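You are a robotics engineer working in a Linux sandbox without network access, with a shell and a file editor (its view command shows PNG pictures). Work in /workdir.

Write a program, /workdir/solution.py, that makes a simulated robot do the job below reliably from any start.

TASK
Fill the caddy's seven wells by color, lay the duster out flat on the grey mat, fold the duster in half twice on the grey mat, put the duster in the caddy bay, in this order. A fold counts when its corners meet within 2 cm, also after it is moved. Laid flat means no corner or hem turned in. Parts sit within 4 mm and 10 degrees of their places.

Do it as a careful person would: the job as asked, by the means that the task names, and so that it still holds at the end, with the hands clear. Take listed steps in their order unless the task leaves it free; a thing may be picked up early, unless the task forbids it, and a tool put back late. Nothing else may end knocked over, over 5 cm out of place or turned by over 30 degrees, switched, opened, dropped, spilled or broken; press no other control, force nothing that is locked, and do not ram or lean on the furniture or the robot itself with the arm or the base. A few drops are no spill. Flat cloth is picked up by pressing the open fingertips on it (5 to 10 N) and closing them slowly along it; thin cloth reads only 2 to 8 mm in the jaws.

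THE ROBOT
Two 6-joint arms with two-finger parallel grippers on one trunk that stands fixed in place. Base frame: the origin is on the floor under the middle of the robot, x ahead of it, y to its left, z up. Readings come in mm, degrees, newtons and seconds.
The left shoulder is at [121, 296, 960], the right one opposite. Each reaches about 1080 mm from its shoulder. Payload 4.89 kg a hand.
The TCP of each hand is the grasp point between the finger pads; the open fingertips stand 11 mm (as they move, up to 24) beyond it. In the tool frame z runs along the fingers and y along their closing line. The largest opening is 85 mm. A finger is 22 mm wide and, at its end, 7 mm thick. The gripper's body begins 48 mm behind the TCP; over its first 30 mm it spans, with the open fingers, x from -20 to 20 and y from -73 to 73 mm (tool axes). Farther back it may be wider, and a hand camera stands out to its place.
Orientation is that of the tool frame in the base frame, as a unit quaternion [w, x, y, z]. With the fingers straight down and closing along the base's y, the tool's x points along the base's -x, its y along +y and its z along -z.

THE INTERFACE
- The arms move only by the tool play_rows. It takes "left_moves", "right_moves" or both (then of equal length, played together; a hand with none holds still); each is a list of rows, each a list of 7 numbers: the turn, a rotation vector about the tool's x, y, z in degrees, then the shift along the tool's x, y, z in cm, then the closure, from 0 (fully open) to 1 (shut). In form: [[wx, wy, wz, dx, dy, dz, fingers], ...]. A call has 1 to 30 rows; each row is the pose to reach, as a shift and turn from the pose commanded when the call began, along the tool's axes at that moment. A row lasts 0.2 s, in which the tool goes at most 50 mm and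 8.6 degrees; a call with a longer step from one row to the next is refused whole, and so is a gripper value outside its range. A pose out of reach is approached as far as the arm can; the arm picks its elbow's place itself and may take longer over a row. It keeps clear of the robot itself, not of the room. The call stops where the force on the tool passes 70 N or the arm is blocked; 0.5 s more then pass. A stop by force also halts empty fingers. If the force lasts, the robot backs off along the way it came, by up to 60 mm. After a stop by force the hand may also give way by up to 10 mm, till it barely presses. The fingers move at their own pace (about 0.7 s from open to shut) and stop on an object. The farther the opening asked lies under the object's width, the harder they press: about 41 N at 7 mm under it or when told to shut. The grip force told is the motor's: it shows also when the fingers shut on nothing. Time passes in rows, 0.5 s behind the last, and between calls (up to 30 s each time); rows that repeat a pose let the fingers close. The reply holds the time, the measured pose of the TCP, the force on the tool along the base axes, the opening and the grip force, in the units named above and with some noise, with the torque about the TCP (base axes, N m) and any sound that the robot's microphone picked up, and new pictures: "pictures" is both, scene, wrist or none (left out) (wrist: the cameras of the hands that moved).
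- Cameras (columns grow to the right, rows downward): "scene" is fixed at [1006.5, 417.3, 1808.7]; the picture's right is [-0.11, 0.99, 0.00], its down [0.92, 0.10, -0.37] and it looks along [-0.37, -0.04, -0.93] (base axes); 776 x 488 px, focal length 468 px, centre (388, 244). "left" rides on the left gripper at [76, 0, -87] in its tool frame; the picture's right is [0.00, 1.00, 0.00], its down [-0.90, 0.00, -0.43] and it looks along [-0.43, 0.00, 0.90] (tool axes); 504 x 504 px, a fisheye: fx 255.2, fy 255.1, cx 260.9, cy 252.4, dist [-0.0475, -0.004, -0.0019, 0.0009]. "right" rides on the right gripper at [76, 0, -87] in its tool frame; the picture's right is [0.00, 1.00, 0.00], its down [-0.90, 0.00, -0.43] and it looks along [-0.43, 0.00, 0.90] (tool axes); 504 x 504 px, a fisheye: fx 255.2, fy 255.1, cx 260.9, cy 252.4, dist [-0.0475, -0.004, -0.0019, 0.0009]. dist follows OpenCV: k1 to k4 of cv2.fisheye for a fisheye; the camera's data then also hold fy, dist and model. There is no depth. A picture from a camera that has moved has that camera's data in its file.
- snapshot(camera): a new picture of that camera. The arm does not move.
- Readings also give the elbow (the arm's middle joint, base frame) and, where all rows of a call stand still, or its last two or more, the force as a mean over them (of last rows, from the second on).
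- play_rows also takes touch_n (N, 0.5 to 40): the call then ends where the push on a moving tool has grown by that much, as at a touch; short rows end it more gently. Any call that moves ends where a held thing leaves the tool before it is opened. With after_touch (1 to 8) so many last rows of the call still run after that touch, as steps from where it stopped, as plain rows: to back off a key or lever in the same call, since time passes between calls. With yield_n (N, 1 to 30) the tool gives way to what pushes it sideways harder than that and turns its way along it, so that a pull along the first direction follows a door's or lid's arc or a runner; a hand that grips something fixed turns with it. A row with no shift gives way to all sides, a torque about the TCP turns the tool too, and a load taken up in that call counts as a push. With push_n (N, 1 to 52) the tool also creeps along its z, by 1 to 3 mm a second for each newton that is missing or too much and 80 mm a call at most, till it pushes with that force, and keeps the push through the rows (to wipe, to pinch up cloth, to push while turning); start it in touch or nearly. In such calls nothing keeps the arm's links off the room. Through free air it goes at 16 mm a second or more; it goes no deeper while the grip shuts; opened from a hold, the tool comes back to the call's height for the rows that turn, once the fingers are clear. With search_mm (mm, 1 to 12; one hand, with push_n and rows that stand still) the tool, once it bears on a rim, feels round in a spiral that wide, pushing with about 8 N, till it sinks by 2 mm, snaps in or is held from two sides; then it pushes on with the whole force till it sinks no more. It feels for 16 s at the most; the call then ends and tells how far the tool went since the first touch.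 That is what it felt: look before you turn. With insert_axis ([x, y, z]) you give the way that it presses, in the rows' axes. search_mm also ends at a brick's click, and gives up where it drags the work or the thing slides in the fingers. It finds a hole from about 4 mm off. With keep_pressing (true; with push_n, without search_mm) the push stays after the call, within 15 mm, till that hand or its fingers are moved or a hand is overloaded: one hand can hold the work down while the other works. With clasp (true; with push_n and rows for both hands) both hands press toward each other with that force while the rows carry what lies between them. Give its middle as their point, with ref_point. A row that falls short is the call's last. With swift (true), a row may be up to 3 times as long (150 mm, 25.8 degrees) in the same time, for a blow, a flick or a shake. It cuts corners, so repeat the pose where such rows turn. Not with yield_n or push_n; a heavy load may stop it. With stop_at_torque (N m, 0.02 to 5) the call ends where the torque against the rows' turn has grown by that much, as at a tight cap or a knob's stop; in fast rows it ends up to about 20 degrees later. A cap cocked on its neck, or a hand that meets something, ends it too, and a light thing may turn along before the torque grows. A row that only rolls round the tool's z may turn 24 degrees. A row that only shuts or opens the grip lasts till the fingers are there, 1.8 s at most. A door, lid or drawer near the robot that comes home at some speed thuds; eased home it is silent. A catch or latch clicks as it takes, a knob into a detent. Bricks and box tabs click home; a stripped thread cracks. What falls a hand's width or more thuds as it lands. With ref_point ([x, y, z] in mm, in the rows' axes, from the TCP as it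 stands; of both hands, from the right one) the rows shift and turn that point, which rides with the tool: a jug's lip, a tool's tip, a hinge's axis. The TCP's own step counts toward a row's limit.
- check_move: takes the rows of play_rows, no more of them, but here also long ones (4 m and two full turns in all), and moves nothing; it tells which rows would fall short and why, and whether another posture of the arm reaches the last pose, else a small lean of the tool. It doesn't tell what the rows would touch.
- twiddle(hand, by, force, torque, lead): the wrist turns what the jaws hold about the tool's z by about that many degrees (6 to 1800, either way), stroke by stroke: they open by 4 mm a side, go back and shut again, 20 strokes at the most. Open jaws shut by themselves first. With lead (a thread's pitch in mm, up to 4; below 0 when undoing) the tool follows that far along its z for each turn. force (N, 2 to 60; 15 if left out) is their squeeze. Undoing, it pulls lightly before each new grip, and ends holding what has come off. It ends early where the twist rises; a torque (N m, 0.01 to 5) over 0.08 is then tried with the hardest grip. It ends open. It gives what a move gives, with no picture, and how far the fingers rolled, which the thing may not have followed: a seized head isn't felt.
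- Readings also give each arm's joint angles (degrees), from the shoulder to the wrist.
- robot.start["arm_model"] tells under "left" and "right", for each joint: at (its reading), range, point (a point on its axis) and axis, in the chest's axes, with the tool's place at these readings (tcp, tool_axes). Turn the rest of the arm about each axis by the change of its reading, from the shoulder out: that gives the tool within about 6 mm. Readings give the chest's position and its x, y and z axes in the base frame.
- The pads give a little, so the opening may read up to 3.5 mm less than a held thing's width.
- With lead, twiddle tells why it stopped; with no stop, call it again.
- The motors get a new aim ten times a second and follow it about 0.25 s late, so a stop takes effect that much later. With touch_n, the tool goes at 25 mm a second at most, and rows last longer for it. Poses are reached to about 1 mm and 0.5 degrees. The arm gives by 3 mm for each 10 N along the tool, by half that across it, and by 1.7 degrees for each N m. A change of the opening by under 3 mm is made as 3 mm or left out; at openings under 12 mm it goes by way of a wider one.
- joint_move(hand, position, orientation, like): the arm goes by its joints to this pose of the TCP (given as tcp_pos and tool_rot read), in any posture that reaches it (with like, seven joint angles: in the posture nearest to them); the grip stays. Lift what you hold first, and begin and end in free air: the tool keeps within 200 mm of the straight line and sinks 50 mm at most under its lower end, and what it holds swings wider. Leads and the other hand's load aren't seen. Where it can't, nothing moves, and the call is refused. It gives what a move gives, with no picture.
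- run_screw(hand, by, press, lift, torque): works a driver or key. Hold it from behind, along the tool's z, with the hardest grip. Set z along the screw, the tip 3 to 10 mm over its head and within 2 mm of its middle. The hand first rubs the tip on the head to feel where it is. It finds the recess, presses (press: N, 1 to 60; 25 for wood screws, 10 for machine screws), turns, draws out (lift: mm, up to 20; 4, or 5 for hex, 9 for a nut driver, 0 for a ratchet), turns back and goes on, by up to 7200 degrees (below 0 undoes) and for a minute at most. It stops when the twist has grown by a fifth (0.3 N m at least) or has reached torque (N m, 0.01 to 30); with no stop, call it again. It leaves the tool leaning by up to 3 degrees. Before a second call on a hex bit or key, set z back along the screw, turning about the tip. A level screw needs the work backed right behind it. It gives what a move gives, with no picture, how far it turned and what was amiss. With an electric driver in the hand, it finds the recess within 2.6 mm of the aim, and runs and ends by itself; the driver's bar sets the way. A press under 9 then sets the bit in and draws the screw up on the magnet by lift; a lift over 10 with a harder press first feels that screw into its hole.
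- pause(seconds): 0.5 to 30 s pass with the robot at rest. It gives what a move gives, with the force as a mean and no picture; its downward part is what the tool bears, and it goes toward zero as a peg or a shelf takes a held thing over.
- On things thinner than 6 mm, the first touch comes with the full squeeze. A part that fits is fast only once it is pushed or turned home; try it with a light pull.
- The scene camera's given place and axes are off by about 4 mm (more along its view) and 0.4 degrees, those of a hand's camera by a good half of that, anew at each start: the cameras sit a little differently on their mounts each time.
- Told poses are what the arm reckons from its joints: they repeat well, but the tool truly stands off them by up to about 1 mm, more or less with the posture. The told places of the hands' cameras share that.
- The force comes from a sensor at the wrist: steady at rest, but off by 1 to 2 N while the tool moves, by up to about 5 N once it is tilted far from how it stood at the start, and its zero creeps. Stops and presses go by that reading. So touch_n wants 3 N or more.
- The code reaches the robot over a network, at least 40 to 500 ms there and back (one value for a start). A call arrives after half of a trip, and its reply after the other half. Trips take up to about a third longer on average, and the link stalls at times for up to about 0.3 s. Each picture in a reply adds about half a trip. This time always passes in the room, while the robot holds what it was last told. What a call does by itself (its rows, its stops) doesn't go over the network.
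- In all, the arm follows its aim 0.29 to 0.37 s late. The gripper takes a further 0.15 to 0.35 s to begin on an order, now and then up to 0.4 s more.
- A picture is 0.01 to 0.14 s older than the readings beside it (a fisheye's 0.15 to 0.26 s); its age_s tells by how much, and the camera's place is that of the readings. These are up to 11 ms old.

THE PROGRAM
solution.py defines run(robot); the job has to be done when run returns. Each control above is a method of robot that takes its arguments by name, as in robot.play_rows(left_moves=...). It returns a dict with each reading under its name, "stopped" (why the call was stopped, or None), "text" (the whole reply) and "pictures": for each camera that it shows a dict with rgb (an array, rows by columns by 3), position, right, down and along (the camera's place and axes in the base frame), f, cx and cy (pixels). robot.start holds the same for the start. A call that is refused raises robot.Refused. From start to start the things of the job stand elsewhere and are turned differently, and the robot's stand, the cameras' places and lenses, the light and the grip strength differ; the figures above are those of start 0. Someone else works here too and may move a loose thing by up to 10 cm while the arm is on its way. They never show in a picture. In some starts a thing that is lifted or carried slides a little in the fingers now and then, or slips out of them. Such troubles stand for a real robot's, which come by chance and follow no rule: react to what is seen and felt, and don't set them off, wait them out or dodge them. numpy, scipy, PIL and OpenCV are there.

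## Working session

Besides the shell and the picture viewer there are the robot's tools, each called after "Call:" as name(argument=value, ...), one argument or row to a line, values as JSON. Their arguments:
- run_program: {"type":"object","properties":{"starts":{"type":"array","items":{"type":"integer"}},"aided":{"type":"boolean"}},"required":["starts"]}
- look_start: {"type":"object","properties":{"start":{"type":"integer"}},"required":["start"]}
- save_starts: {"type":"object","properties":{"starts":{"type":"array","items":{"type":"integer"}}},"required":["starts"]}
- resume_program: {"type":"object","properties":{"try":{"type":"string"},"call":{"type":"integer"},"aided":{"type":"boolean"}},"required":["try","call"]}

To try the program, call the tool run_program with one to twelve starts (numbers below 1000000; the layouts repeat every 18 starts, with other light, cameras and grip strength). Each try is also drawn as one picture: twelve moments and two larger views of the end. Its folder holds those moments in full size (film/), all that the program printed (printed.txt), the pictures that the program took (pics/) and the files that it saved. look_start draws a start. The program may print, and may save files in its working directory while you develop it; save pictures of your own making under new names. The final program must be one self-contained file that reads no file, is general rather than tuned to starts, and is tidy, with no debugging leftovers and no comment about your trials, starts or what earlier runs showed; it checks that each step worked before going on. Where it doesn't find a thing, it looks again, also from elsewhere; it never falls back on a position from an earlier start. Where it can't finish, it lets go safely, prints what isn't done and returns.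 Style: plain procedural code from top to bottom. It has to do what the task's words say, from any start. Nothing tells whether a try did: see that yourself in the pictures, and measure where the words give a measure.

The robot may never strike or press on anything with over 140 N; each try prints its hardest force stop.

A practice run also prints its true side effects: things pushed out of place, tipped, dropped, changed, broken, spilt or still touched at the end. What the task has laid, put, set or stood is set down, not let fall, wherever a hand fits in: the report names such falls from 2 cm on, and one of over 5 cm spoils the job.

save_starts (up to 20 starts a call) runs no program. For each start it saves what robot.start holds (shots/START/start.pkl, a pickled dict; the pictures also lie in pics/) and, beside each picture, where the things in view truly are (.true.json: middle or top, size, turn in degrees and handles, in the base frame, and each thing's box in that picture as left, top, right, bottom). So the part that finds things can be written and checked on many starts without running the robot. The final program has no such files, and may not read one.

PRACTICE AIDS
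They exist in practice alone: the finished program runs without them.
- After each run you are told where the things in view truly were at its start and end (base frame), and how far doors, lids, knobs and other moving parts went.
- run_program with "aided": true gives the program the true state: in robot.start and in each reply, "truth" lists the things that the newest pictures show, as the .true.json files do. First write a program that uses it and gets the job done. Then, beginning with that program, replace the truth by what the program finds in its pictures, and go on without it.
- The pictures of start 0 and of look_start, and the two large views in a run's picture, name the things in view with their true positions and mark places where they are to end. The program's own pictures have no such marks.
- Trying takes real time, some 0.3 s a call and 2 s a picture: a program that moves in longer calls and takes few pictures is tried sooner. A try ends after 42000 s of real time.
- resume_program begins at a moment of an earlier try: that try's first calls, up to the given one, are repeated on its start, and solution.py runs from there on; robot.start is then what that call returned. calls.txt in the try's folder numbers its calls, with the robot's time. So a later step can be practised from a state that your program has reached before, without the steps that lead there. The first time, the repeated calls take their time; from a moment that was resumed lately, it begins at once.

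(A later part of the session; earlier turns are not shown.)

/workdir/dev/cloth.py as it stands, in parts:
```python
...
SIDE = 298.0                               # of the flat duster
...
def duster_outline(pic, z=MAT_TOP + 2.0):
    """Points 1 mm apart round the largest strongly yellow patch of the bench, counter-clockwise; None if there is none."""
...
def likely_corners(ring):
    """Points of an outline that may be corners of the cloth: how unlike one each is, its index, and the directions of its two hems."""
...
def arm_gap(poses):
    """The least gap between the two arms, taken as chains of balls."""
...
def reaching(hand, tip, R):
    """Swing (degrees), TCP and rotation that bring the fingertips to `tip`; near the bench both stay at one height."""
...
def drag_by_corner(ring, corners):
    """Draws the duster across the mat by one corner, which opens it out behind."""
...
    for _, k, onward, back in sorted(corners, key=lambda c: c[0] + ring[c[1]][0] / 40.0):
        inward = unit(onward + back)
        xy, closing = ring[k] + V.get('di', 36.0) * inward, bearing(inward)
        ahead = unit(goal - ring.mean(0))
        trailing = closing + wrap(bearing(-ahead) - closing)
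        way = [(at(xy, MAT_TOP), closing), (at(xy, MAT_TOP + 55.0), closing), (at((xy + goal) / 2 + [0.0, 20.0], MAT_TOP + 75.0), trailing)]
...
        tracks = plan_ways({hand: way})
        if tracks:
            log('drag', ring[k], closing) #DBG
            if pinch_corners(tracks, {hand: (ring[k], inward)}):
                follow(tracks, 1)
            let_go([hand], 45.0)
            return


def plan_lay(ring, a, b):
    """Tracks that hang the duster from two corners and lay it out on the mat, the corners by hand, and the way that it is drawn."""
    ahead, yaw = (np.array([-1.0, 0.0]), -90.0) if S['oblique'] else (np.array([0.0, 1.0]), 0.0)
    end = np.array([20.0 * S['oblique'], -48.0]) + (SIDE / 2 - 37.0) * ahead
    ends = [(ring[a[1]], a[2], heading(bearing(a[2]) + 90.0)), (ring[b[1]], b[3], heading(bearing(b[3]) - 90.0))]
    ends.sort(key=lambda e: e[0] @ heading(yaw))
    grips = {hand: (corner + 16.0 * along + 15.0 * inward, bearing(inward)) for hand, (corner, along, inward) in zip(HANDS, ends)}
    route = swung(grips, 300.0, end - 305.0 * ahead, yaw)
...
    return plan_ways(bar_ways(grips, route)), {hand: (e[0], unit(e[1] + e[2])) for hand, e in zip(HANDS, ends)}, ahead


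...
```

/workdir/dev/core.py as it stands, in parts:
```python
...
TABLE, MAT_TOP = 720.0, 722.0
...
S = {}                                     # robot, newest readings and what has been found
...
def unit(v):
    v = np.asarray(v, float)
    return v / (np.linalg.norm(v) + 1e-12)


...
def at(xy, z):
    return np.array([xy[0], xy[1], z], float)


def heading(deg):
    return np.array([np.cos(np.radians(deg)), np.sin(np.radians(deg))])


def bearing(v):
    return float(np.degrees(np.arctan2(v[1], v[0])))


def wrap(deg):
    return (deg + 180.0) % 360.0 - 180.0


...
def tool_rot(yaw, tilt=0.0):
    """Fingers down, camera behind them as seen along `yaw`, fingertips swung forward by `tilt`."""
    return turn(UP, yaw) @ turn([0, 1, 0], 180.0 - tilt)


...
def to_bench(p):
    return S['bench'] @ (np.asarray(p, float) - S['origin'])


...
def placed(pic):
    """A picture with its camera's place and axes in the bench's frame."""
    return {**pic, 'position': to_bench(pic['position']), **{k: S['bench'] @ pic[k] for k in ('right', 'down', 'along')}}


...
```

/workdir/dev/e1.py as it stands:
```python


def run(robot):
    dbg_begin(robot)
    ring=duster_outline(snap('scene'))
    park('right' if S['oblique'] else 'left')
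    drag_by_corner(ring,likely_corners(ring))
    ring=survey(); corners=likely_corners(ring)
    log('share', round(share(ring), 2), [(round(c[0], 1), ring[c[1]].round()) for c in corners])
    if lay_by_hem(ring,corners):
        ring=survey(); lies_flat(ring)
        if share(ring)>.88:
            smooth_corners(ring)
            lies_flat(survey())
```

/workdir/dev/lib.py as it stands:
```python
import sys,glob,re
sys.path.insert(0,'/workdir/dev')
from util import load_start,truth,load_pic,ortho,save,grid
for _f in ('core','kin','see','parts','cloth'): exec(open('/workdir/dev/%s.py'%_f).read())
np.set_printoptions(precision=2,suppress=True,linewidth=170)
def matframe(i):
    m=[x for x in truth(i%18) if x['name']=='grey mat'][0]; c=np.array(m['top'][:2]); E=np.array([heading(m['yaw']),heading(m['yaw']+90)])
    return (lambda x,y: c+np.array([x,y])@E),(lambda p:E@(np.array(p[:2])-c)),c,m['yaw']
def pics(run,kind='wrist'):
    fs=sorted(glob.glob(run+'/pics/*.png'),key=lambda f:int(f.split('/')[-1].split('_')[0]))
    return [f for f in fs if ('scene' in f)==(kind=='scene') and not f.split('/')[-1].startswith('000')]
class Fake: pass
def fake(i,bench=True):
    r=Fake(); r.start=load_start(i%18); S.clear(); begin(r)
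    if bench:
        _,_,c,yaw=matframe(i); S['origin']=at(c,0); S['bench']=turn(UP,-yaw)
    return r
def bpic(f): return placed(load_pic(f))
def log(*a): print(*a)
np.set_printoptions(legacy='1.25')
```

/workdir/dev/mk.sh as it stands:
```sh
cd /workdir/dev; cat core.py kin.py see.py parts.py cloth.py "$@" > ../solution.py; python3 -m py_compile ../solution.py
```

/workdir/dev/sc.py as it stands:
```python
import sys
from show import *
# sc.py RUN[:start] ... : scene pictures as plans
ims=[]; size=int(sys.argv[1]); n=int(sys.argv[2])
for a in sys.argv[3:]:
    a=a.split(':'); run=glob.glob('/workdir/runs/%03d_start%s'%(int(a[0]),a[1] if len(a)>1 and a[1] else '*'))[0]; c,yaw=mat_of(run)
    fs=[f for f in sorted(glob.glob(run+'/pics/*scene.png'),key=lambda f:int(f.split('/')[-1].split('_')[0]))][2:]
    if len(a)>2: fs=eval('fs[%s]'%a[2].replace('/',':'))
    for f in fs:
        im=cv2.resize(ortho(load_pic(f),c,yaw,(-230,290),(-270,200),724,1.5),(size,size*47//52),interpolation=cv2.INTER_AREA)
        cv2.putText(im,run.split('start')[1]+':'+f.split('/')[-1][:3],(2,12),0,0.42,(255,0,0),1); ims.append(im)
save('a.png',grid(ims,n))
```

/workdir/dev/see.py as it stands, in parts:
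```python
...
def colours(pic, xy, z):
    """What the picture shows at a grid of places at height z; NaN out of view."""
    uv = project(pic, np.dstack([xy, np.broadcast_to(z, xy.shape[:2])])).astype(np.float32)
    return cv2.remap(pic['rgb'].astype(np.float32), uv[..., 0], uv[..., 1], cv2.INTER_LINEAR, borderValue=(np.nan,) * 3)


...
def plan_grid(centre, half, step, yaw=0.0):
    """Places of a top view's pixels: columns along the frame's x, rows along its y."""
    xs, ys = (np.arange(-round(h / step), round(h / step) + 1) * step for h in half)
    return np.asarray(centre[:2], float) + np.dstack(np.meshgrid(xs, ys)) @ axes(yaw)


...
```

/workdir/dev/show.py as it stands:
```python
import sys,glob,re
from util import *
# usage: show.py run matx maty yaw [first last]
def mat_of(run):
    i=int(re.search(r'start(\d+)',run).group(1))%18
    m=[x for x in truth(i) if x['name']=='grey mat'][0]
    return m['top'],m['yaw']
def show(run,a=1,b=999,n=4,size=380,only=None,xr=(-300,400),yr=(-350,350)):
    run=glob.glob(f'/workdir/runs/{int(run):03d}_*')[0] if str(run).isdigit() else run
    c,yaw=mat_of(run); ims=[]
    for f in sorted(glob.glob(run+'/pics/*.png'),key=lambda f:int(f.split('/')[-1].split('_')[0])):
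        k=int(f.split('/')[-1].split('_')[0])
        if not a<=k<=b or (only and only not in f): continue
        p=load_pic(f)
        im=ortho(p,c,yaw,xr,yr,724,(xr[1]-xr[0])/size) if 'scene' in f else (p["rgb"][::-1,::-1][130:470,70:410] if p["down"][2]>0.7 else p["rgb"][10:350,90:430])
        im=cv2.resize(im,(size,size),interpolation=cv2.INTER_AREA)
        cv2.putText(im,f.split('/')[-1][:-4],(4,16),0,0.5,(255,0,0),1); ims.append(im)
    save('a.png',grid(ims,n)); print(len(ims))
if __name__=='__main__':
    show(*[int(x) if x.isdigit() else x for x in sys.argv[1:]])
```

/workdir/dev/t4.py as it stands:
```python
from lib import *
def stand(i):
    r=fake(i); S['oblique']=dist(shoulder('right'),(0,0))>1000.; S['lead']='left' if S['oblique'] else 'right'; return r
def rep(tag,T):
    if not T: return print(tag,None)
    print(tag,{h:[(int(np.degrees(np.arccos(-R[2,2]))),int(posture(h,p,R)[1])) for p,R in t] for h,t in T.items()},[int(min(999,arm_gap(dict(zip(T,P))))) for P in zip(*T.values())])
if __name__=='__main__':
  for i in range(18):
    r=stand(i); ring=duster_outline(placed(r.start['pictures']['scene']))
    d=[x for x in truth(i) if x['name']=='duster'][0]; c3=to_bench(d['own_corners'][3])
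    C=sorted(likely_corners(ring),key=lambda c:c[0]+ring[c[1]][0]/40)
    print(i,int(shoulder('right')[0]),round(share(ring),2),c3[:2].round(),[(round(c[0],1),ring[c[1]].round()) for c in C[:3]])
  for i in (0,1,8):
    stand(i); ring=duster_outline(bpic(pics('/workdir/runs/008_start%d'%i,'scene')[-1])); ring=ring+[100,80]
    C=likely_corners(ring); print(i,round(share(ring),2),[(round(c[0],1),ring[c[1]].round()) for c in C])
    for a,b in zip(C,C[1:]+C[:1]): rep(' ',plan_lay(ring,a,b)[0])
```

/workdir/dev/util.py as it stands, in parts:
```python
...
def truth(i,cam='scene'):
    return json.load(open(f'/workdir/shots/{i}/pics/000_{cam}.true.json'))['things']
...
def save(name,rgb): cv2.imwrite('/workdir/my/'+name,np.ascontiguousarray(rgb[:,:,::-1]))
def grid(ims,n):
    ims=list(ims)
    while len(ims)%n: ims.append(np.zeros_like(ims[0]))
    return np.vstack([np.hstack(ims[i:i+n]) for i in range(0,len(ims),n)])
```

Call:
run_program(
  starts=[2,5,9,10],
  aided=true,
)

```text
start 2: the program ran to its end; ended at 34 s after 16 calls; force stops 0; side effects: none; picture: runs/064_start2/film.png
truly, at the start (base frame, mm): paint pot middle [976.0, 505.0, 746.0], turned -54.0 degrees; paint pot middle [882.0, 413.0, 746.0], turned -129.0 degrees; paint pot middle [1037.0, 422.0, 746.0], turned 6.0 degrees; wax stick middle [801.0, 396.0, 745.0], turned -110.0 degrees; wax stick middle [822.0, 462.0, 745.0], turned 156.0 degrees; wax stick middle [890.0, 506.0, 745.0], turned -163.0 degrees; wax stick middle [864.0, 334.0, 745.0], turned 61.0 degrees; duster middle [702.0, 249.0, 734.0], its own corners [[645.0, 282.0, 721.0], [618.0, 176.0, 721.0], [809.0, 311.0, 722.0], [704.0, 382.0, 722.0]], 36% lying open; grey mat top [582.0, 547.0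, 722.0], turned -45.0 degrees; caddy bay top [862.0, 108.0, 726.0], turned -45.0 degrees
truly, at the end (base frame, mm): paint pot middle [976.0, 505.0, 746.0], turned -54.0 degrees; paint pot middle [882.0, 413.0, 746.0], turned -129.0 degrees; paint pot middle [1037.0, 422.0, 746.0], turned 6.0 degrees; wax stick middle [801.0, 396.0, 745.0], turned -111.0 degrees; wax stick middle [822.0, 462.0, 745.0], turned 156.0 degrees; wax stick middle [890.0, 506.0, 745.0], turned -163.0 degrees; wax stick middle [864.0, 334.0, 745.0], turned 61.0 degrees; duster middle [571.0, 482.0, 729.0], its own corners [[550.0, 379.0, 723.0], [612.0, 303.0, 723.0], [737.0, 555.0, 723.0], [490.0, 630.0, 723.0]], 66% lying open; grey mat top [582.0, 547.0, 722.0], turned -45.0 degrees; caddy bay top [862.0, 108.0, 726.0], turned -45.0 degrees; folded work shorts middle [71.0, 1007.0, 744.0], turned -44.0 degrees; folded work shorts middle [63.0, 1006.0, 728.0], turned -46.0 degrees; work shorts middle [310.0, 776.0, 746.0], its own corners (two of the hem, then the upper outer ends) [[384.0, 811.0, 721.0], [265.0, 680.0, 721.0], [314.0, 787.0, 741.0], [342.0, 773.0, 748.0]], the middle of its top edge [389.0, 798.0, 744.0], 21% lying open

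start 5: the program ran to its end; ended at 39 s after 16 calls; force stops 0; side effects: none; picture: runs/064_start5/film.png
truly, at the start (base frame, mm): paint pot middle [936.0, 420.0, 746.0], turned 73.0 degrees; paint pot middle [863.0, 346.0, 746.0], turned -86.0 degrees; paint pot middle [847.0, 468.0, 746.0], turned -79.0 degrees; wax stick middle [1041.0, 483.0, 745.0], turned 9.0 degrees; wax stick middle [928.0, 497.0, 745.0], turned 20.0 degrees; wax stick middle [898.0, 585.0, 745.0], turned -138.0 degrees; wax stick middle [793.0, 375.0, 745.0], turned -44.0 degrees; duster middle [707.0, 240.0, 736.0], its own corners [[630.0, 251.0, 721.0], [630.0, 160.0, 721.0], [795.0, 315.0, 721.0], [693.0, 367.0, 722.0]], 36% lying open; grey mat top [582.0, 547.0, 722.0], turned -45.0 degrees; caddy bay top [862.0, 108.0, 726.0], turned -45.0 degrees; work shorts middle [310.0, 776.0, 746.0], its own corners (two of the hem, then the upper outer ends) [[384.0, 811.0, 721.0], [265.0, 680.0, 721.0], [314.0, 787.0, 741.0], [342.0, 773.0, 748.0]], the middle of its top edge [389.0, 799.0, 744.0], 21% lying open; touch-up caddy middle [906.0, 152.0, 738.0], turned -45.0 degrees
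truly, at the end (base frame, mm): paint pot middle [936.0, 420.0, 746.0], turned 73.0 degrees; paint pot middle [863.0, 346.0, 746.0], turned -86.0 degrees; paint pot middle [847.0, 468.0, 746.0], turned -79.0 degrees; wax stick middle [1041.0, 483.0, 745.0], turned 9.0 degrees; wax stick middle [928.0, 497.0, 745.0], turned 20.0 degrees; wax stick middle [898.0, 585.0, 745.0], turned -138.0 degrees; wax stick middle [793.0, 377.0, 745.0], turned -45.0 degrees; duster middle [570.0, 472.0, 729.0], its own corners [[466.0, 355.0, 723.0], [626.0, 295.0, 723.0], [716.0, 512.0, 723.0], [493.0, 628.0, 722.0]], 74% lying open; grey mat top [582.0, 547.0, 722.0], turned -45.0 degrees; caddy bay top [862.0, 108.0, 726.0], turned -45.0 degrees; folded work shorts middle [71.0, 1007.0, 744.0], turned -44.0 degrees; folded work shorts middle [63.0, 1006.0, 728.0], turned -46.0 degrees; work shorts middle [310.0, 776.0, 746.0], its own corners (two of the hem, then the upper outer ends) [[384.0, 811.0, 721.0], [265.0, 680.0, 721.0], [314.0, 787.0, 741.0], [342.0, 773.0, 748.0]], the middle of its top edge [389.0, 799.0, 744.0], 21% lying open

start 9: the program ran to its end; ended at 96 s after 36 calls; force stops 0; side effects: none; picture: runs/064_start9/film.png
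truly, at the start (base frame, mm): paint pot middle [837.0, -380.0, 746.0], turned 84.0 degrees; paint pot middle [1025.0, -562.0, 746.0], turned 155.0 degrees; paint pot middle [904.0, -407.0, 746.0], turned 91.0 degrees; wax stick middle [984.0, -450.0, 745.0], turned -4.0 degrees; wax stick middle [886.0, -360.0, 745.0], turned -100.0 degrees; wax stick middle [1026.0, -389.0, 745.0], turned -118.0 degrees; wax stick middle [878.0, -458.0, 745.0], turned -95.0 degrees; duster middle [693.0, -421.0, 735.0], its own corners [[646.0, -349.0, 721.0], [598.0, -427.0, 720.0], [822.0, -448.0, 721.0], [801.0, -345.0, 722.0]], 34% lying open; grey mat top [798.0, -125.0, 722.0], turned -90.0 degrees; caddy bay top [686.0, -633.0, 726.0], turned -90.0 degrees; touch-up caddy middle [748.0, -633.0, 738.0], turned -90.0 degrees; work shorts middle [768.0, 230.0, 746.0], its own corners (two of the hem, then the upper outer ends) [[845.0, 202.0, 721.0], [668.0, 194.0, 721.0], [779.0, 234.0, 741.0], [789.0, 205.0, 748.0]], the middle of its top edge [840.0, 189.0, 744.0], 21% lying open
truly, at the end (base frame, mm): paint pot middle [837.0, -380.0, 746.0], turned 84.0 degrees; paint pot middle [1025.0, -562.0, 746.0], turned 155.0 degrees; paint pot middle [904.0, -407.0, 746.0], turned 91.0 degrees; wax stick middle [984.0, -450.0, 745.0], turned -4.0 degrees; wax stick middle [886.0, -360.0, 745.0], turned -100.0 degrees; wax stick middle [1026.0, -389.0, 745.0], turned -118.0 degrees; wax stick middle [878.0, -458.0, 745.0], turned -95.0 degrees; duster middle [837.0, -80.0, 728.0], its own corners [[851.0, -256.0, 725.0], [682.0, -121.0, 731.0], [785.0, 17.0, 733.0], [822.0, 26.0, 731.0]], 50% lying open; grey mat top [798.0, -125.0, 722.0], turned -90.0 degrees; caddy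 bay top [686.0, -633.0, 726.0], turned -90.0 degrees

start 10: the program ran to its end; ended at 23 s after 15 calls; force stops 0; side effects: none; picture: runs/064_start10/film.png
truly, at the start (base frame, mm): paint pot middle [1065.0, -381.0, 746.0], turned 90.0 degrees; paint pot middle [1067.0, -164.0, 746.0], turned -118.0 degrees; paint pot middle [944.0, -281.0, 746.0], turned -90.0 degrees; wax stick middle [845.0, -281.0, 745.0], turned -37.0 degrees; wax stick middle [864.0, -209.0, 745.0], turned -16.0 degrees; wax stick middle [821.0, -357.0, 745.0], turned 4.0 degrees; wax stick middle [968.0, -348.0, 745.0], turned -57.0 degrees; duster middle [652.0, -273.0, 734.0], its own corners [[615.0, -212.0, 721.0], [559.0, -262.0, 720.0], [769.0, -301.0, 721.0], [726.0, -175.0, 721.0]], 34% lying open; grey mat top [798.0, 25.0, 722.0], turned -90.0 degrees; caddy bay top [686.0, -483.0, 726.0], turned -90.0 degrees; touch-up caddy middle [748.0, -483.0, 738.0], turned -90.0 degrees
truly, at the end (base frame, mm): paint pot middle [1065.0, -381.0, 746.0], turned 90.0 degrees; paint pot middle [1067.0, -164.0, 746.0], turned -118.0 degrees; paint pot middle [944.0, -281.0, 746.0], turned -90.0 degrees; wax stick middle [845.0, -281.0, 745.0], turned -37.0 degrees; wax stick middle [864.0, -209.0, 745.0], turned -16.0 degrees; wax stick middle [821.0, -357.0, 745.0], turned 4.0 degrees; wax stick middle [968.0, -348.0, 745.0], turned -57.0 degrees; duster middle [656.0, -265.0, 732.0], its own corners [[614.0, -210.0, 721.0], [560.0, -263.0, 720.0], [774.0, -295.0, 721.0], [728.0, -175.0, 721.0]], 35% lying open; grey mat top [798.0, 25.0, 722.0], turned -90.0 degrees; caddy bay top [686.0, -483.0, 726.0], turned -90.0 degrees; touch-up caddy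 middle [748.0, -483.0, 738.0], turned -90.0 degrees
```

```bash
cd /workdir; for s in 2 5 9 10; do echo == $s; sed 's/array//g' runs/064_start$s/log.txt | cut -c1-150 | grep -v ' corner\|drag\|share'; done; python3 dev/sc.py 280 4 64:2:1/ 64:5:1/ 64:9:1/ 64:10:1/
```

```text
== 2
  19   gathered [(8.1, 2.5)] 
  33 TRUE survey (96,-141,1) (194,-151,1) (104,115,1) (-124,-6,1) top 34.0 open 0.66 pairs 258 all 349 w 45.2 85.2
  33 pairs [(4.2, ([ 187., -151.]), ([ 96., 110.])), (7.2, ([ 96., 110.]), ([-134.,   12.])), (9.5, ([ 96., 110.]), ([-136.,  -41.]))]
== 5
  22   gathered [(6.6, 4.9)] 
  38 TRUE survey (54,-218,1) (209,-147,1) (120,70,1) (-120,-6,0) top 37.0 open 0.74 pairs 251 all 358 w 45.2 85.3
  38 pairs [(4.0, ([ 196., -141.]), ([106.,  90.])), (6.3, ([106.,  90.]), ([-137.,   13.])), (6.7, ([  43., -211.]), ([ 196., -141.]))]
== 9
  20   gathered [(7.5, 6.0)] 
  36 TRUE survey (116,-136,1) (170,-5,1) (0,48,1) (-73,5,1) top 38.0 open 0.46 pairs 141 all 243 w 85.2 44.8
  36 pairs [(5.3, ([174.,  -3.]), ([-18., 104.])), (6.2, ([ 121., -132.]), ([174.,  -3.])), (7.7, ([-134.,  -10.]), ([ 121., -132.]))]
  61   gathered [(7.8, 10.0), (7.3, 6.4)] 
  72   taut 261.0 [ 2.4  0.5 -0.4] [-2.4 -0.3  0.5]
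  83 SHORT  ['ach, approached as far as the arm can: row 11 (row 11: joint 3 at its end (1 is at the shoulder); short by 6.0 mm and 0.0 degrees)']
  95 TRUE survey (131,53,3) (-4,-116,9) (-142,-13,11) (-151,24,9) top 33.0 open 0.5 pairs 216 all 283 w 60.0 60.0
== 10
  14   gathered [(6.8, 0.0)] 
  23 TRUE survey (235,-184,-1) (288,-238,-2) (320,-24,-1) (200,-70,-1) top 47.0 open 0.35 pairs 128 all 216 w 85.2 44.8
  23 pairs [(8.7, ([367., -18.]), ([231., -38.])), (10.4, ([ 305., -252.]), ([367., -18.])), (11.1, ([231., -38.]), ([ 248., -208.]))]
```

View /workdir/my/a.png

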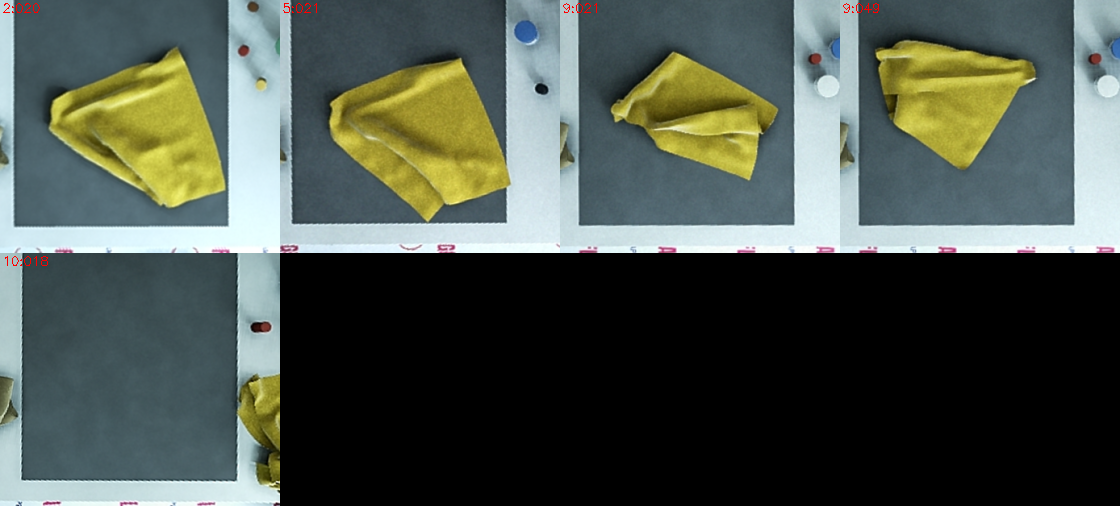

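```bash
cd /workdir/dev; cat > t6.py <<'EOF'
from t4 import *
import glob
ims=[]
for i in range(18):
    r=stand(i); pic=placed(r.start['pictures']['scene'])
    d=[x for x in truth(i) if x['name']=='duster'][0]; c3=to_bench(d['own_corners'][3])
    g=plan_grid(c3[:2]+[45,-45],(75,75),0.75)
    im=np.nan_to_num(colours(pic,g,722.))[::-1].clip(0,255).astype(np.uint8).copy()
    cv2.circle(im,(40,40),3,(255,0,0),-1); cv2.putText(im,str(i),(4,190),0,0.5,(255,0,0),1); ims.append(im)
save('a.png',grid(ims,6))
V={}
for i in (2,5):
    stand(i); ring=duster_outline(bpic(pics('/workdir/runs/064_start%d'%i,'scene')[-1]))
    C=likely_corners(ring); print(i,[(round(c[0],1),ring[c[1]].round()) for c in C])
    for a,b in zip(C,C[1:]+C[:1]):
        rep(' ',plan_lay(ring,a,b)[0])
    g0=arm_gap; arm_gap=lambda p:g0(p)+100
    import lib; lib.arm_gap=arm_gap
    for a,b in zip(C,C[1:]+C[:1]):
        T=plan_lay(ring,a,b)[0]; print(ring[a[1]].round(),end=''); rep(' +100',T)
    lib.arm_gap=g0
EOF
python3 t6.py | sed 's/array//g' | cut -c1-420
```

```text
2 [(0.7, ([ 187., -151.])), (2.5, ([ 96., 110.])), (3.4, ([-134.,   12.])), (4.3, ([-136.,  -41.]))]
  None
  None
  None
  None
[ 187. -151.] +100 {'left': [(0, 43), (0, 41), (0, 39), (0, 36), (0, 34), (0, 32), (0, 31), (0, 29), (0, 13), (0, 6), (0, 5)], 'right': [(6, 12), (6, 18), (15, 14), (15, 10), (12, 6), (12, 2), (9, 2), (6, 0), (9, -11), (15, -16), (18, -17)]} [101, 101, 121, 121, 115, 115, 123, 108, 70, 38, 8]
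[ 96. 110.] +100 None
[-134.   12.] +100 None
[-136.  -41.] +100 None
5 [(3.0, ([  43., -211.])), (1.0, ([ 196., -141.])), (1.5, ([106.,  90.])), (3.1, ([-137.,   13.]))]
  None
  None
  None
  NoneTraceback (most recent call last):
  File "/workdir/dev/t6.py", line 20, in <module>
    T=plan_lay(ring,a,b)[0]; print(ring[a[1]].round(),end=''); rep(' +100',T)
      ~~~~~~~~^^^^^^^^^^
  File "<string>", line 324, in plan_lay
  File "<string>", line 162, in plan_ways
  File "<string>", line 162, in <genexpr>
  File "/workdir/dev/t6.py", line 17, in <lambda>
    g0=arm_gap; arm_gap=lambda p:g0(p)+100
                                 ~~^^^
  File "/workdir/dev/t6.py", line 17, in <lambda>
    g0=arm_gap; arm_gap=lambda p:g0(p)+100
                                 ~~^^^
  File "/workdir/dev/t6.py", line 17, in <lambda>
    g0=arm_gap; arm_gap=lambda p:g0(p)+100
                                 ~~^^^
  [Previous line repeated 993 more times]
RecursionError: maximum recursion depth exceeded
```

View /workdir/my/a.png

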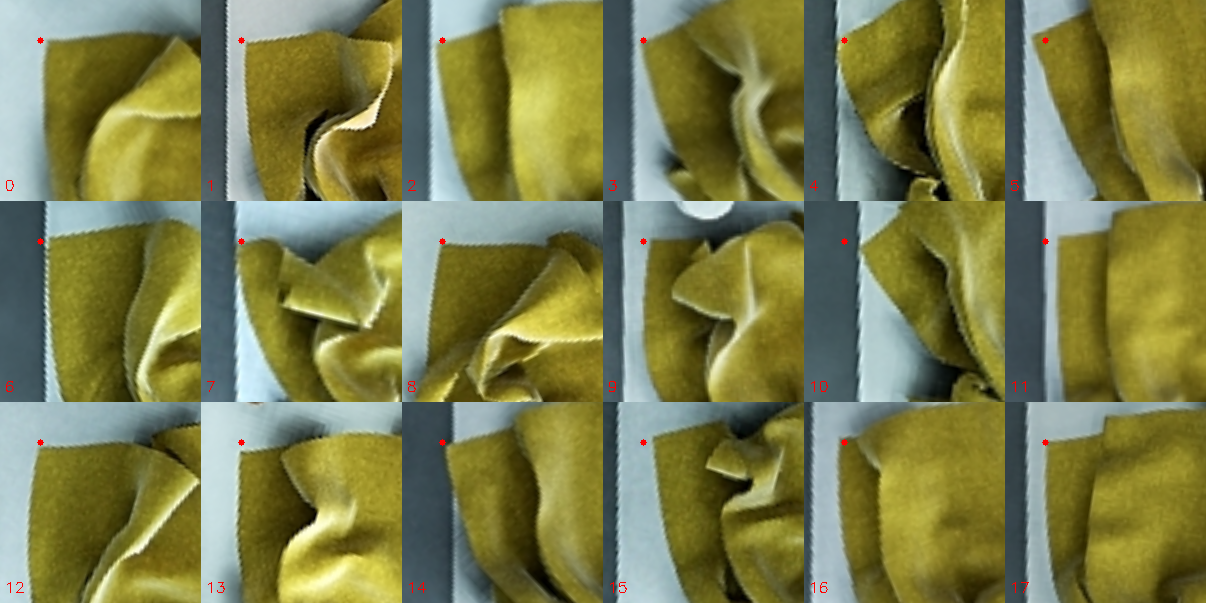

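```bash
cd /workdir/dev; cat > t6.py <<'EOF'
from t4 import *
import lib
stand(2)
for rot in (0,6,12,16):
  for c in ([20,-48],[15,-38],[22,-30]):
    ahead=heading(180+rot); yaw=-90+rot; end=np.array(c)+112*ahead
    out=[]
    for sl in (90,-90):
      for sr in (90,-90):
        g=[]
        for back,z in ((305,300),(80,80),(0,15),(0,45)):
            P={}
            for h,s,sd in (('left',-.5,sl),('right',.5,sr)):
                t=reaching(h,at(end-back*ahead+s*262*heading(yaw),722+z),tool_rot(rot+sd))
                if t: P[h]=t[1:]; sw=t[0]
            g.append(int(arm_gap(P)) if len(P)==2 else None)
        out.append((sl,sr,g,sw))
    print(rot,c,out)
EOF
python3 t6.py
```

```text
0 [20, -48] [(90, 90, [123, 70, 8, 26], 15), (90, -90, [None, None, None, 50], 48), (-90, 90, [123, None, None, None], 15), (-90, -90, [None, None, None, None], 48)]
0 [15, -38] [(90, 90, [133, 70, 7, 28], 18), (90, -90, [None, None, None, 48], 45), (-90, 90, [133, None, None, None], 18), (-90, -90, [None, None, None, None], 45)]
0 [22, -30] [(90, 90, [133, 76, 15, 35], 18), (90, -90, [None, None, None, 60], 51), (-90, 90, [133, None, None, None], 18), (-90, -90, [None, None, None, None], 51)]
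6 [20, -48] [(90, 90, [134, 80, 22, 30], 12), (90, -90, [None, None, None, None], 0), (-90, 90, [139, 80, None, None], 12), (-90, -90, [None, None, None, None], 0)]
6 [15, -38] [(90, 90, [141, 79, 20, 31], 15), (90, -90, [None, None, None, None], 0), (-90, 90, [148, 35, None, None], 15), (-90, -90, [None, None, None, None], 54)]
6 [22, -30] [(90, 90, [148, 85, 29, 38], 15), (90, -90, [None, None, None, None], 0), (-90, 90, [155, 85, None, None], 15), (-90, -90, [None, None, None, None], 0)]
12 [20, -48] [(90, 90, [147, 91, 34, 36], 9), (90, -90, [None, None, None, None], 0), (-90, 90, [163, 91, None, None], 9), (-90, -90, [None, None, None, None], 0)]
12 [15, -38] [(90, 90, [147, 91, 32, 36], 9), (90, -90, [None, None, None, None], 0), (-90, 90, [162, 91, None, None], 9), (-90, -90, [None, None, None, None], 0)]
12 [22, -30] [(90, 90, [151, 96, 41, 44], 12), (90, -90, [None, None, None, None], 0), (-90, 90, [169, 96, None, None], 12), (-90, -90, [None, None, None, None], 0)]
16 [20, -48] [(90, 90, [151, 100, 44, 42], 6), (90, -90, [95, None, None, None], 0), (-90, 90, [174, 100, 44, 42], 6), (-90, -90, [132, None, None, None], 0)]
16 [15, -38] [(90, 90, [151, 98, 42, 41], 9), (90, -90, [95, None, None, None], 0), (-90, 90, [173, 98, 43, None], 9), (-90, -90, [132, None, None, None], 3)]
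16 [22, -30] [(90, 90, [152, 104, 51, 49], 9), (90, -90, [102, None, None, None], 0), (-90, 90, [179, 104, 51, 49], 9), (-90, -90, [135, None, None, None], 0)]
```

```bash
cd /workdir; python3 - <<'EOF'
s=open('dev/cloth.py').read()
def sub(a,b,new):
    global s
    i=s.index(a); j=s.index(b,i)
    s=s[:i]+new+s[j:]
sub("    ahead, yaw = (np.array([-1.0, 0.0]), -90.0)","    ends = [(ring[a[1]]","""    yaw, centre = (-80.0, np.array([14.0, -30.0])) if S['oblique'] else (0.0, np.array([0.0, -48.0]))
    ahead = heading(yaw - 90.0 if S['oblique'] else yaw + 90.0)
    end = centre + (SIDE / 2 - 37.0) * ahead
""")
sub("        inward = unit(onward + back)\n        xy, closing = ring[k] + V.get","        way = [(at(xy, MAT_TOP), closing), (at(xy, MAT_TOP + 55.0)","""        inward, ahead = unit(onward + back), unit(goal - ring.mean(0))
        hem, across = sorted((onward, back), key=lambda along: -along @ ahead)
        xy, closing = ring[k] + 31.0 * hem + 13.0 * across, bearing(hem)
        trailing = closing + wrap(bearing(-ahead) - bearing(inward))
""")
s=s.replace("""        way = [(at(xy, MAT_TOP), closing), (at(xy, MAT_TOP + 55.0), closing), (at((xy + goal) / 2 + [0.0, 20.0], MAT_TOP + 75.0), trailing)]""","""        way = [(at(xy, MAT_TOP), closing), (at(xy + 25.0 * ahead, MAT_TOP + 45.0), closing), (at((xy + goal) / 2 + [0.0, 20.0], MAT_TOP + 70.0), trailing)]""")
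open('dev/cloth.py','w').write(s)
EOF
sed -n '/^def drag_by_corner/,/^def on_mat/p' dev/cloth.py; sh dev/mk.sh dbg.py e1.py
```

```text
def drag_by_corner(ring, corners):
    """Draws the duster across the mat by one corner, which opens it out behind."""
    hand, goal = S['lead'], np.array([-110.0, -10.0])
    for _, k, onward, back in sorted(corners, key=lambda c: c[0] + ring[c[1]][0] / 40.0):
        inward, ahead = unit(onward + back), unit(goal - ring.mean(0))
        hem, across = sorted((onward, back), key=lambda along: -along @ ahead)
        xy, closing = ring[k] + 31.0 * hem + 13.0 * across, bearing(hem)
        trailing = closing + wrap(bearing(-ahead) - bearing(inward))
        way = [(at(xy, MAT_TOP), closing), (at(xy + 25.0 * ahead, MAT_TOP + 45.0), closing), (at((xy + goal) / 2 + [0.0, 20.0], MAT_TOP + 70.0), trailing)]
        way += [(at(goal - back * ahead, MAT_TOP + z), trailing) for back, z in ((20.0, 55.0), (-5.0, 35.0), (0.0, 18.0))]
        tracks = plan_ways({hand: way})
        if tracks:
            log('drag', ring[k], closing) #DBG
            if pinch_corners(tracks, {hand: (ring[k], inward)}):
                follow(tracks, 1)
            let_go([hand], 45.0)
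            return


def plan_lay(ring, a, b):
    """Tracks that hang the duster from two corners and lay it out on the mat, the corners by hand, and the way that it is drawn."""
    yaw, centre = (-80.0, np.array([14.0, -30.0])) if S['oblique'] else (0.0, np.array([0.0, -48.0]))
    ahead = heading(yaw - 90.0 if S['oblique'] else yaw + 90.0)
    end = centre + (SIDE / 2 - 37.0) * ahead
    ends = [(ring[a[1]], a[2], heading(bearing(a[2]) + 90.0)), (ring[b[1]], b[3], heading(bearing(b[3]) - 90.0))]
    ends.sort(key=lambda e: e[0] @ heading(yaw))
    grips = {hand: (corner + 16.0 * along + 15.0 * inward, bearing(inward)) for hand, (corner, along, inward) in zip(HANDS, ends)}
    route = swung(grips, 300.0, end - 305.0 * ahead, yaw)
    route += [(end - back * ahead, z, route[-1][2], SIDE - 36.0) for back, z in ((305.0, 300.0), (275.0, 250.0), (80.0, 80.0), (10.0, 25.0), (0.0, 15.0))]
    return plan_ways(bar_ways(grips, route)), {hand: (e[0], unit(e[1] + e[2])) for hand, e in zip(HANDS, ends)}, ahead


def lay_by_hem(ring, corners):
    """Hangs the duster from the two likeliest ends of a hem and lays it on the mat; False if no such hem is in reach."""
    pairs = []
    for a, b in itertools.permutations(corners, 2):
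        chord, hem = ring[b[1]] - ring[a[1]], stretch(ring, a[1], b[1])
        slack, bulge = SIDE - np.linalg.norm(chord), cross(hem - hem[0], unit(chord)).max()
        pairs.append((a[0] + b[0] + max(slack / 50.0, -slack / 4.0 - 2.0) + bulge / 20.0 + 9.0 * (slack > 170.0), a, b))
    log('pairs', [(round(c, 1), ring[a[1]].round(), ring[b[1]].round()) for c, a, b in sorted(pairs, key=lambda pair: pair[0])[:3]]) #DBG
    for flaw, a, b in sorted(pairs, key=lambda pair: pair[0]):
        tracks, held, ahead = plan_lay(ring, a, b) if flaw < 12.0 else (None, None, None)
        if tracks:
            if pinch_corners(tracks, held) and follow(tracks, 1, 6):
                together(({hand: track[6] for hand, track in tracks.items()}, 8), touch_n=5.0)
                log('  taut', dist(pose('left')[0], pose('right')[0]).round(), force('left'), force('right')) #DBG
                if follow(tracks, 7):
                    across = unit((pose('right')[0] - pose('left')[0])[:2])
                    smooth_out({'left': ahead - 0.2 * across, 'right': ahead + 0.2 * across})
                    return True
            let_go(HANDS, 45.0)
            return True
    return False


def on_mat(points):
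```

Call:
run_program(
  starts=[2,13,9,10],
  aided=true,
)

```text
start 2: the program ran to its end; ended at 120 s after 46 calls; force stops 0; side effects: none; picture: runs/065_start2/film.png
truly, at the start (base frame, mm): paint pot middle [976.0, 505.0, 746.0], turned -54.0 degrees; paint pot middle [882.0, 413.0, 746.0], turned -129.0 degrees; paint pot middle [1037.0, 422.0, 746.0], turned 6.0 degrees; wax stick middle [801.0, 396.0, 745.0], turned -110.0 degrees; wax stick middle [822.0, 462.0, 745.0], turned 156.0 degrees; wax stick middle [890.0, 506.0, 745.0], turned -163.0 degrees; wax stick middle [864.0, 334.0, 745.0], turned 61.0 degrees; duster middle [702.0, 249.0, 734.0], its own corners [[645.0, 282.0, 721.0], [618.0, 176.0, 721.0], [809.0, 311.0, 722.0], [704.0, 382.0, 722.0]], 36% lying open; grey mat top [582.0, 547.0, 722.0], turned -45.0 degrees; caddy bay top [862.0, 108.0, 726.0], turned -45.0 degrees
truly, at the end (base frame, mm): paint pot middle [976.0, 505.0, 746.0], turned -54.0 degrees; paint pot middle [882.0, 413.0, 746.0], turned -129.0 degrees; paint pot middle [1037.0, 422.0, 746.0], turned 6.0 degrees; wax stick middle [801.0, 396.0, 745.0], turned -110.0 degrees; wax stick middle [822.0, 462.0, 745.0], turned 156.0 degrees; wax stick middle [890.0, 506.0, 745.0], turned -163.0 degrees; wax stick middle [864.0, 334.0, 745.0], turned 61.0 degrees; duster middle [572.0, 508.0, 723.0], its own corners [[604.0, 303.0, 727.0], [371.0, 474.0, 735.0], [543.0, 712.0, 733.0], [779.0, 542.0, 723.0]], 100% lying open; grey mat top [582.0, 547.0, 722.0], turned -45.0 degrees; caddy bay top [862.0, 108.0, 726.0], turned -45.0 degrees; folded work shorts middle [71.0, 1007.0, 744.0], turned -44.0 degrees; folded work shorts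 middle [63.0, 1006.0, 728.0], turned -46.0 degrees; work shorts middle [310.0, 776.0, 746.0], its own corners (two of the hem, then the upper outer ends) [[384.0, 811.0, 721.0], [265.0, 680.0, 721.0], [314.0, 787.0, 741.0], [342.0, 773.0, 748.0]], the middle of its top edge [389.0, 798.0, 744.0], 21% lying open

start 13: the program ran to its end; ended at 92 s after 38 calls; force stops 0; side effects: none; picture: runs/065_start13/film.png
truly, at the start (base frame, mm): paint pot middle [918.0, 485.0, 746.0], turned 63.0 degrees; paint pot middle [1021.0, 385.0, 746.0], turned 161.0 degrees; paint pot middle [913.0, 379.0, 746.0], turned 136.0 degrees; wax stick middle [815.0, 363.0, 745.0], turned -50.0 degrees; wax stick middle [863.0, 449.0, 745.0], turned 92.0 degrees; wax stick middle [769.0, 385.0, 745.0], turned -51.0 degrees; wax stick middle [809.0, 424.0, 745.0], turned -178.0 degrees; duster middle [693.0, 235.0, 735.0], its own corners [[622.0, 258.0, 721.0], [614.0, 168.0, 720.0], [805.0, 282.0, 722.0], [725.0, 358.0, 722.0]], 35% lying open; grey mat top [582.0, 547.0, 722.0], turned -45.0 degrees; caddy bay top [862.0, 108.0, 726.0], turned -45.0 degrees
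truly, at the end (base frame, mm): paint pot middle [918.0, 485.0, 746.0], turned 63.0 degrees; paint pot middle [1021.0, 385.0, 746.0], turned 161.0 degrees; paint pot middle [913.0, 379.0, 746.0], turned 136.0 degrees; wax stick middle [815.0, 363.0, 745.0], turned -50.0 degrees; wax stick middle [863.0, 449.0, 745.0], turned 92.0 degrees; wax stick middle [769.0, 385.0, 745.0], turned -51.0 degrees; wax stick middle [809.0, 424.0, 745.0], turned -178.0 degrees; duster middle [591.0, 554.0, 727.0], its own corners [[657.0, 378.0, 730.0], [413.0, 513.0, 726.0], [605.0, 702.0, 733.0], [745.0, 548.0, 723.0]], 64% lying open; grey mat top [582.0, 547.0, 722.0], turned -45.0 degrees; caddy bay top [862.0, 108.0, 726.0], turned -45.0 degrees; folded work shorts middle [71.0, 1007.0, 744.0], turned -44.0 degrees; folded work shorts middle [63.0, 1006.0, 728.0], turned -46.0 degrees; work shorts middle [310.0, 776.0, 746.0], its own corners (two of the hem, then the upper outer ends) [[384.0, 811.0, 721.0], [265.0, 680.0, 721.0], [314.0, 787.0, 741.0], [342.0, 773.0, 748.0]], the middle of its top edge [389.0, 798.0, 744.0], 21% lying open

start 9: the program ran to its end; ended at 92 s after 36 calls; force stops 0; side effects: none; picture: runs/065_start9/film.png
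truly, at the start (base frame, mm): paint pot middle [837.0, -380.0, 746.0], turned 84.0 degrees; paint pot middle [1025.0, -562.0, 746.0], turned 155.0 degrees; paint pot middle [904.0, -407.0, 746.0], turned 91.0 degrees; wax stick middle [984.0, -450.0, 745.0], turned -4.0 degrees; wax stick middle [886.0, -360.0, 745.0], turned -100.0 degrees; wax stick middle [1026.0, -389.0, 745.0], turned -118.0 degrees; wax stick middle [878.0, -458.0, 745.0], turned -95.0 degrees; duster middle [693.0, -421.0, 735.0], its own corners [[646.0, -349.0, 721.0], [598.0, -427.0, 720.0], [822.0, -448.0, 721.0], [801.0, -345.0, 722.0]], 34% lying open; grey mat top [798.0, -125.0, 722.0], turned -90.0 degrees; caddy bay top [686.0, -633.0, 726.0], turned -90.0 degrees; touch-up caddy middle [748.0, -633.0, 738.0], turned -90.0 degrees; work shorts middle [768.0, 230.0, 746.0], its own corners (two of the hem, then the upper outer ends) [[845.0, 202.0, 721.0], [668.0, 194.0, 721.0], [779.0, 234.0, 741.0], [789.0, 205.0, 748.0]], the middle of its top edge [840.0, 189.0, 744.0], 21% lying open
truly, at the end (base frame, mm): paint pot middle [838.0, -381.0, 746.0], turned 85.0 degrees; paint pot middle [1025.0, -562.0, 746.0], turned 155.0 degrees; paint pot middle [904.0, -407.0, 746.0], turned 91.0 degrees; wax stick middle [984.0, -450.0, 745.0], turned -4.0 degrees; wax stick middle [886.0, -360.0, 745.0], turned -100.0 degrees; wax stick middle [1026.0, -389.0, 745.0], turned -118.0 degrees; wax stick middle [878.0, -458.0, 745.0], turned -95.0 degrees; duster middle [792.0, -95.0, 729.0], its own corners [[872.0, -257.0, 738.0], [616.0, -163.0, 730.0], [756.0, 34.0, 725.0], [876.0, -8.0, 755.0]], 66% lying open; grey mat top [798.0, -125.0, 722.0], turned -90.0 degrees; caddy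 bay top [686.0, -633.0, 726.0], turned -90.0 degrees

start 10: the program ran to its end; ended at 122 s after 43 calls; force stops 0; side effects: none; picture: runs/065_start10/film.png
truly, at the start (base frame, mm): paint pot middle [1065.0, -381.0, 746.0], turned 90.0 degrees; paint pot middle [1067.0, -164.0, 746.0], turned -118.0 degrees; paint pot middle [944.0, -281.0, 746.0], turned -90.0 degrees; wax stick middle [845.0, -281.0, 745.0], turned -37.0 degrees; wax stick middle [864.0, -209.0, 745.0], turned -16.0 degrees; wax stick middle [821.0, -357.0, 745.0], turned 4.0 degrees; wax stick middle [968.0, -348.0, 745.0], turned -57.0 degrees; duster middle [652.0, -273.0, 734.0], its own corners [[615.0, -212.0, 721.0], [559.0, -262.0, 720.0], [769.0, -301.0, 721.0], [726.0, -175.0, 721.0]], 34% lying open; grey mat top [798.0, 25.0, 722.0], turned -90.0 degrees; caddy bay top [686.0, -483.0, 726.0], turned -90.0 degrees; touch-up caddy middle [748.0, -483.0, 738.0], turned -90.0 degrees
truly, at the end (base frame, mm): paint pot middle [1065.0, -381.0, 746.0], turned 90.0 degrees; paint pot middle [1067.0, -164.0, 746.0], turned -118.0 degrees; paint pot middle [944.0, -281.0, 746.0], turned -90.0 degrees; wax stick middle [845.0, -281.0, 745.0], turned -37.0 degrees; wax stick middle [864.0, -209.0, 745.0], turned -16.0 degrees; wax stick middle [821.0, -357.0, 745.0], turned 4.0 degrees; wax stick middle [968.0, -348.0, 745.0], turned -57.0 degrees; duster middle [795.0, 83.0, 725.0], its own corners [[636.0, -50.0, 723.0], [887.0, -69.0, 726.0], [918.0, 173.0, 733.0], [667.0, 234.0, 722.0]], 87% lying open; grey mat top [798.0, 25.0, 722.0], turned -90.0 degrees; caddy bay top [686.0, -483.0, 726.0], turned -90.0 degrees; touch-up caddy middle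 [748.0, -483.0, 738.0], turned -90.0 degrees
```

```bash
cd /workdir; for s in 2 13 9 10; do echo == $s; sed 's/array//g' runs/065_start$s/log.txt | cut -c1-150 | grep -v 'drag\|share'; done; python3 dev/sc.py 280 4 65:2:1/ 65:13:1/ 65:9:1/ 65:10:1/
```

```text
== 2
   6   corner left [200.56 -35.75] [4.93 3.47]
  18   gathered [(8.3, 4.5)] 
  33 TRUE survey (52,-190,1) (192,-111,1) (52,130,1) (-112,12,1) top 40.0 open 0.63 pairs 202 all 328 w 44.8 85.2
  33 pairs [(1.9, ([ 184., -112.]), ([ 46., 126.])), (4.4, ([ 46., 126.]), ([-136.,  -10.])), (7.1, ([-136.,  -10.]), ([  45., -187.]))]
  38   corner left [ 45.96 125.83] [6.32 6.79]
  43   corner right [ 183.81 -111.9 ] [ 7.89 -0.28]
  56   gathered [(8.7, 2.0), (7.2, 3.5)] 
  65   taut 270.0 [-0.   -0.28 -0.4 ] [-0.35 -0.78 -1.  ]
  75 SHORT  ['d out of reach, approached as far as the arm can: row 9 (row 9: the arm would meet the other arm; short by 5.0 mm and 0.0 degrees)']
  76 SHORT  ['d out of reach, approached as far as the arm can: row 1 (row 1: the arm would meet the other arm; short by 8.0 mm and 0.0 degrees)']
  85 TRUE survey (188,-157,6) (-89,-199,18) (-132,90,17) (135,129,5) top 18.0 open 0.97 pairs 280 all 404 w 60.0 60.0
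  85 flat? 0.97 [296. 291. 299. 295.] [13.2  3.1 10.3  9.8] 10.8
 119 TRUE survey (188,-157,5) (-98,-201,13) (-144,89,11) (143,136,1) top 15.0 open 1.0 pairs 291 all 413 w 0.0 0.0
 119 flat? 0.987 [297. 299. 293. 295.] [2.9 5.1 1.1 4.9] 3.5
== 13
   8   corner left [235.87 -40.91] [-0.38  4.54]
  21   gathered [(6.6, 4.0)] 
  37 TRUE survey (58,-139,1) (224,-120,-1) (150,38,1) (-134,13,1) top 24.0 open 0.66 pairs 244 all 381 w 45.2 85.2
  37 pairs [(4.4, ([  23., -208.]), ([ 220., -127.])), (4.7, ([ 220., -127.]), ([147.,  44.])), (6.2, ([147.,  44.]), ([-136.,   -2.]))]
  44   corner left [146.69  44.29] [ 4.47 10.42]
  49   corner right [ 220.32 -126.62] [6.47 3.77]
  59   gathered [(8.9, 10.8), (6.7, 2.0)] 
  66   taut 175.0 [ 0.57 -2.55  0.2 ] [ 1.2   3.75 -0.2 ]
  67 SHORT  ['each, approached as far as the arm can: row 2 (row 2: joint 3 at its end (1 is at the shoulder); short by 14.0 mm and 4.0 degrees)']
  67 LOST [10.8, 2.0]
  71 SHORT  ['ch, approached as far as the arm can: row 15 (row 15: joint 3 at its end (1 is at the shoulder); short by 25.0 mm and 1.0 degrees)']
  92 TRUE survey (173,-66,8) (-95,-144,4) (-93,126,11) (115,116,1) top 20.0 open 0.64 pairs 269 all 333 w 60.4 60.0
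== 9
  10   corner right [227.75   2.2 ] [-8.66 -1.88]
  18   gathered [(7.4, 2.0)] 
  34 TRUE survey (49,-176,1) (177,-62,1) (30,31,1) (-140,-17,1) top 44.0 open 0.54 pairs 176 all 320 w 85.2 45.2
  34 pairs [(4.7, ([181., -60.]), ([30., 96.])), (6.1, ([-145.,  -13.]), ([  54., -173.])), (6.2, ([  54., -173.]), ([181., -60.]))]
  42   corner left [-144.83  -12.74] [ 4.75 -3.67]
  46   corner right [  53.93 -172.94] [-1.98 -1.8 ]
  58   gathered [(8.1, 8.0), (6.2, 2.0)] 
  67   taut 234.0 [-0.8  0.3 -0.6] [0.6 0.6 0.1]
  79 SHORT  ['ach, approached as far as the arm can: row 10 (row 10: joint 3 at its end (1 is at the shoulder); short by 7.0 mm and 0.0 degrees)']
  91 TRUE survey (132,74,16) (38,-182,8) (-159,-42,3) (-117,78,33) top 34.0 open 0.66 pairs 249 all 313 w 60.4 60.0
== 10
   8   corner right [213.79 -77.63] [-9.65  1.95]
  22   gathered [(8.2, 7.2)] 
  37 TRUE survey (46,-189,1) (154,-88,1) (20,36,1) (-155,-24,1) top 37.0 open 0.49 pairs 184 all 315 w 85.2 45.2
  37 pairs [(5.3, ([163., -92.]), ([15., 64.])), (6.8, ([  54., -189.]), ([163., -92.])), (9.4, ([-143.,  -23.]), ([  54., -189.]))]
  44   corner left [15.3 63.7] [-17.91   9.09]
  48   corner right [162.86 -91.67] [-10.48   1.57]
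  62   gathered [(7.8, 2.4), (7.2, 4.4)] 
  72   taut 230.0 [ 2.9 -0.   0.2] [-2.1 -0.1 -0.4]
  95 TRUE survey (100,-188,1) (120,78,1) (-124,93,12) (-190,-158,1) top 15.0 open 0.9 pairs 266 all 389 w 60.4 60.0
  95 flat? 0.892 [278. 295. 263. 291.] [ 0.9  1.5 17.4  4.2] 13.4
 122 TRUE survey (75,-162,1) (94,89,4) (-148,120,11) (-209,-131,0) top 15.0 open 0.87 pairs 258 all 374 w 0.0 0.0
```

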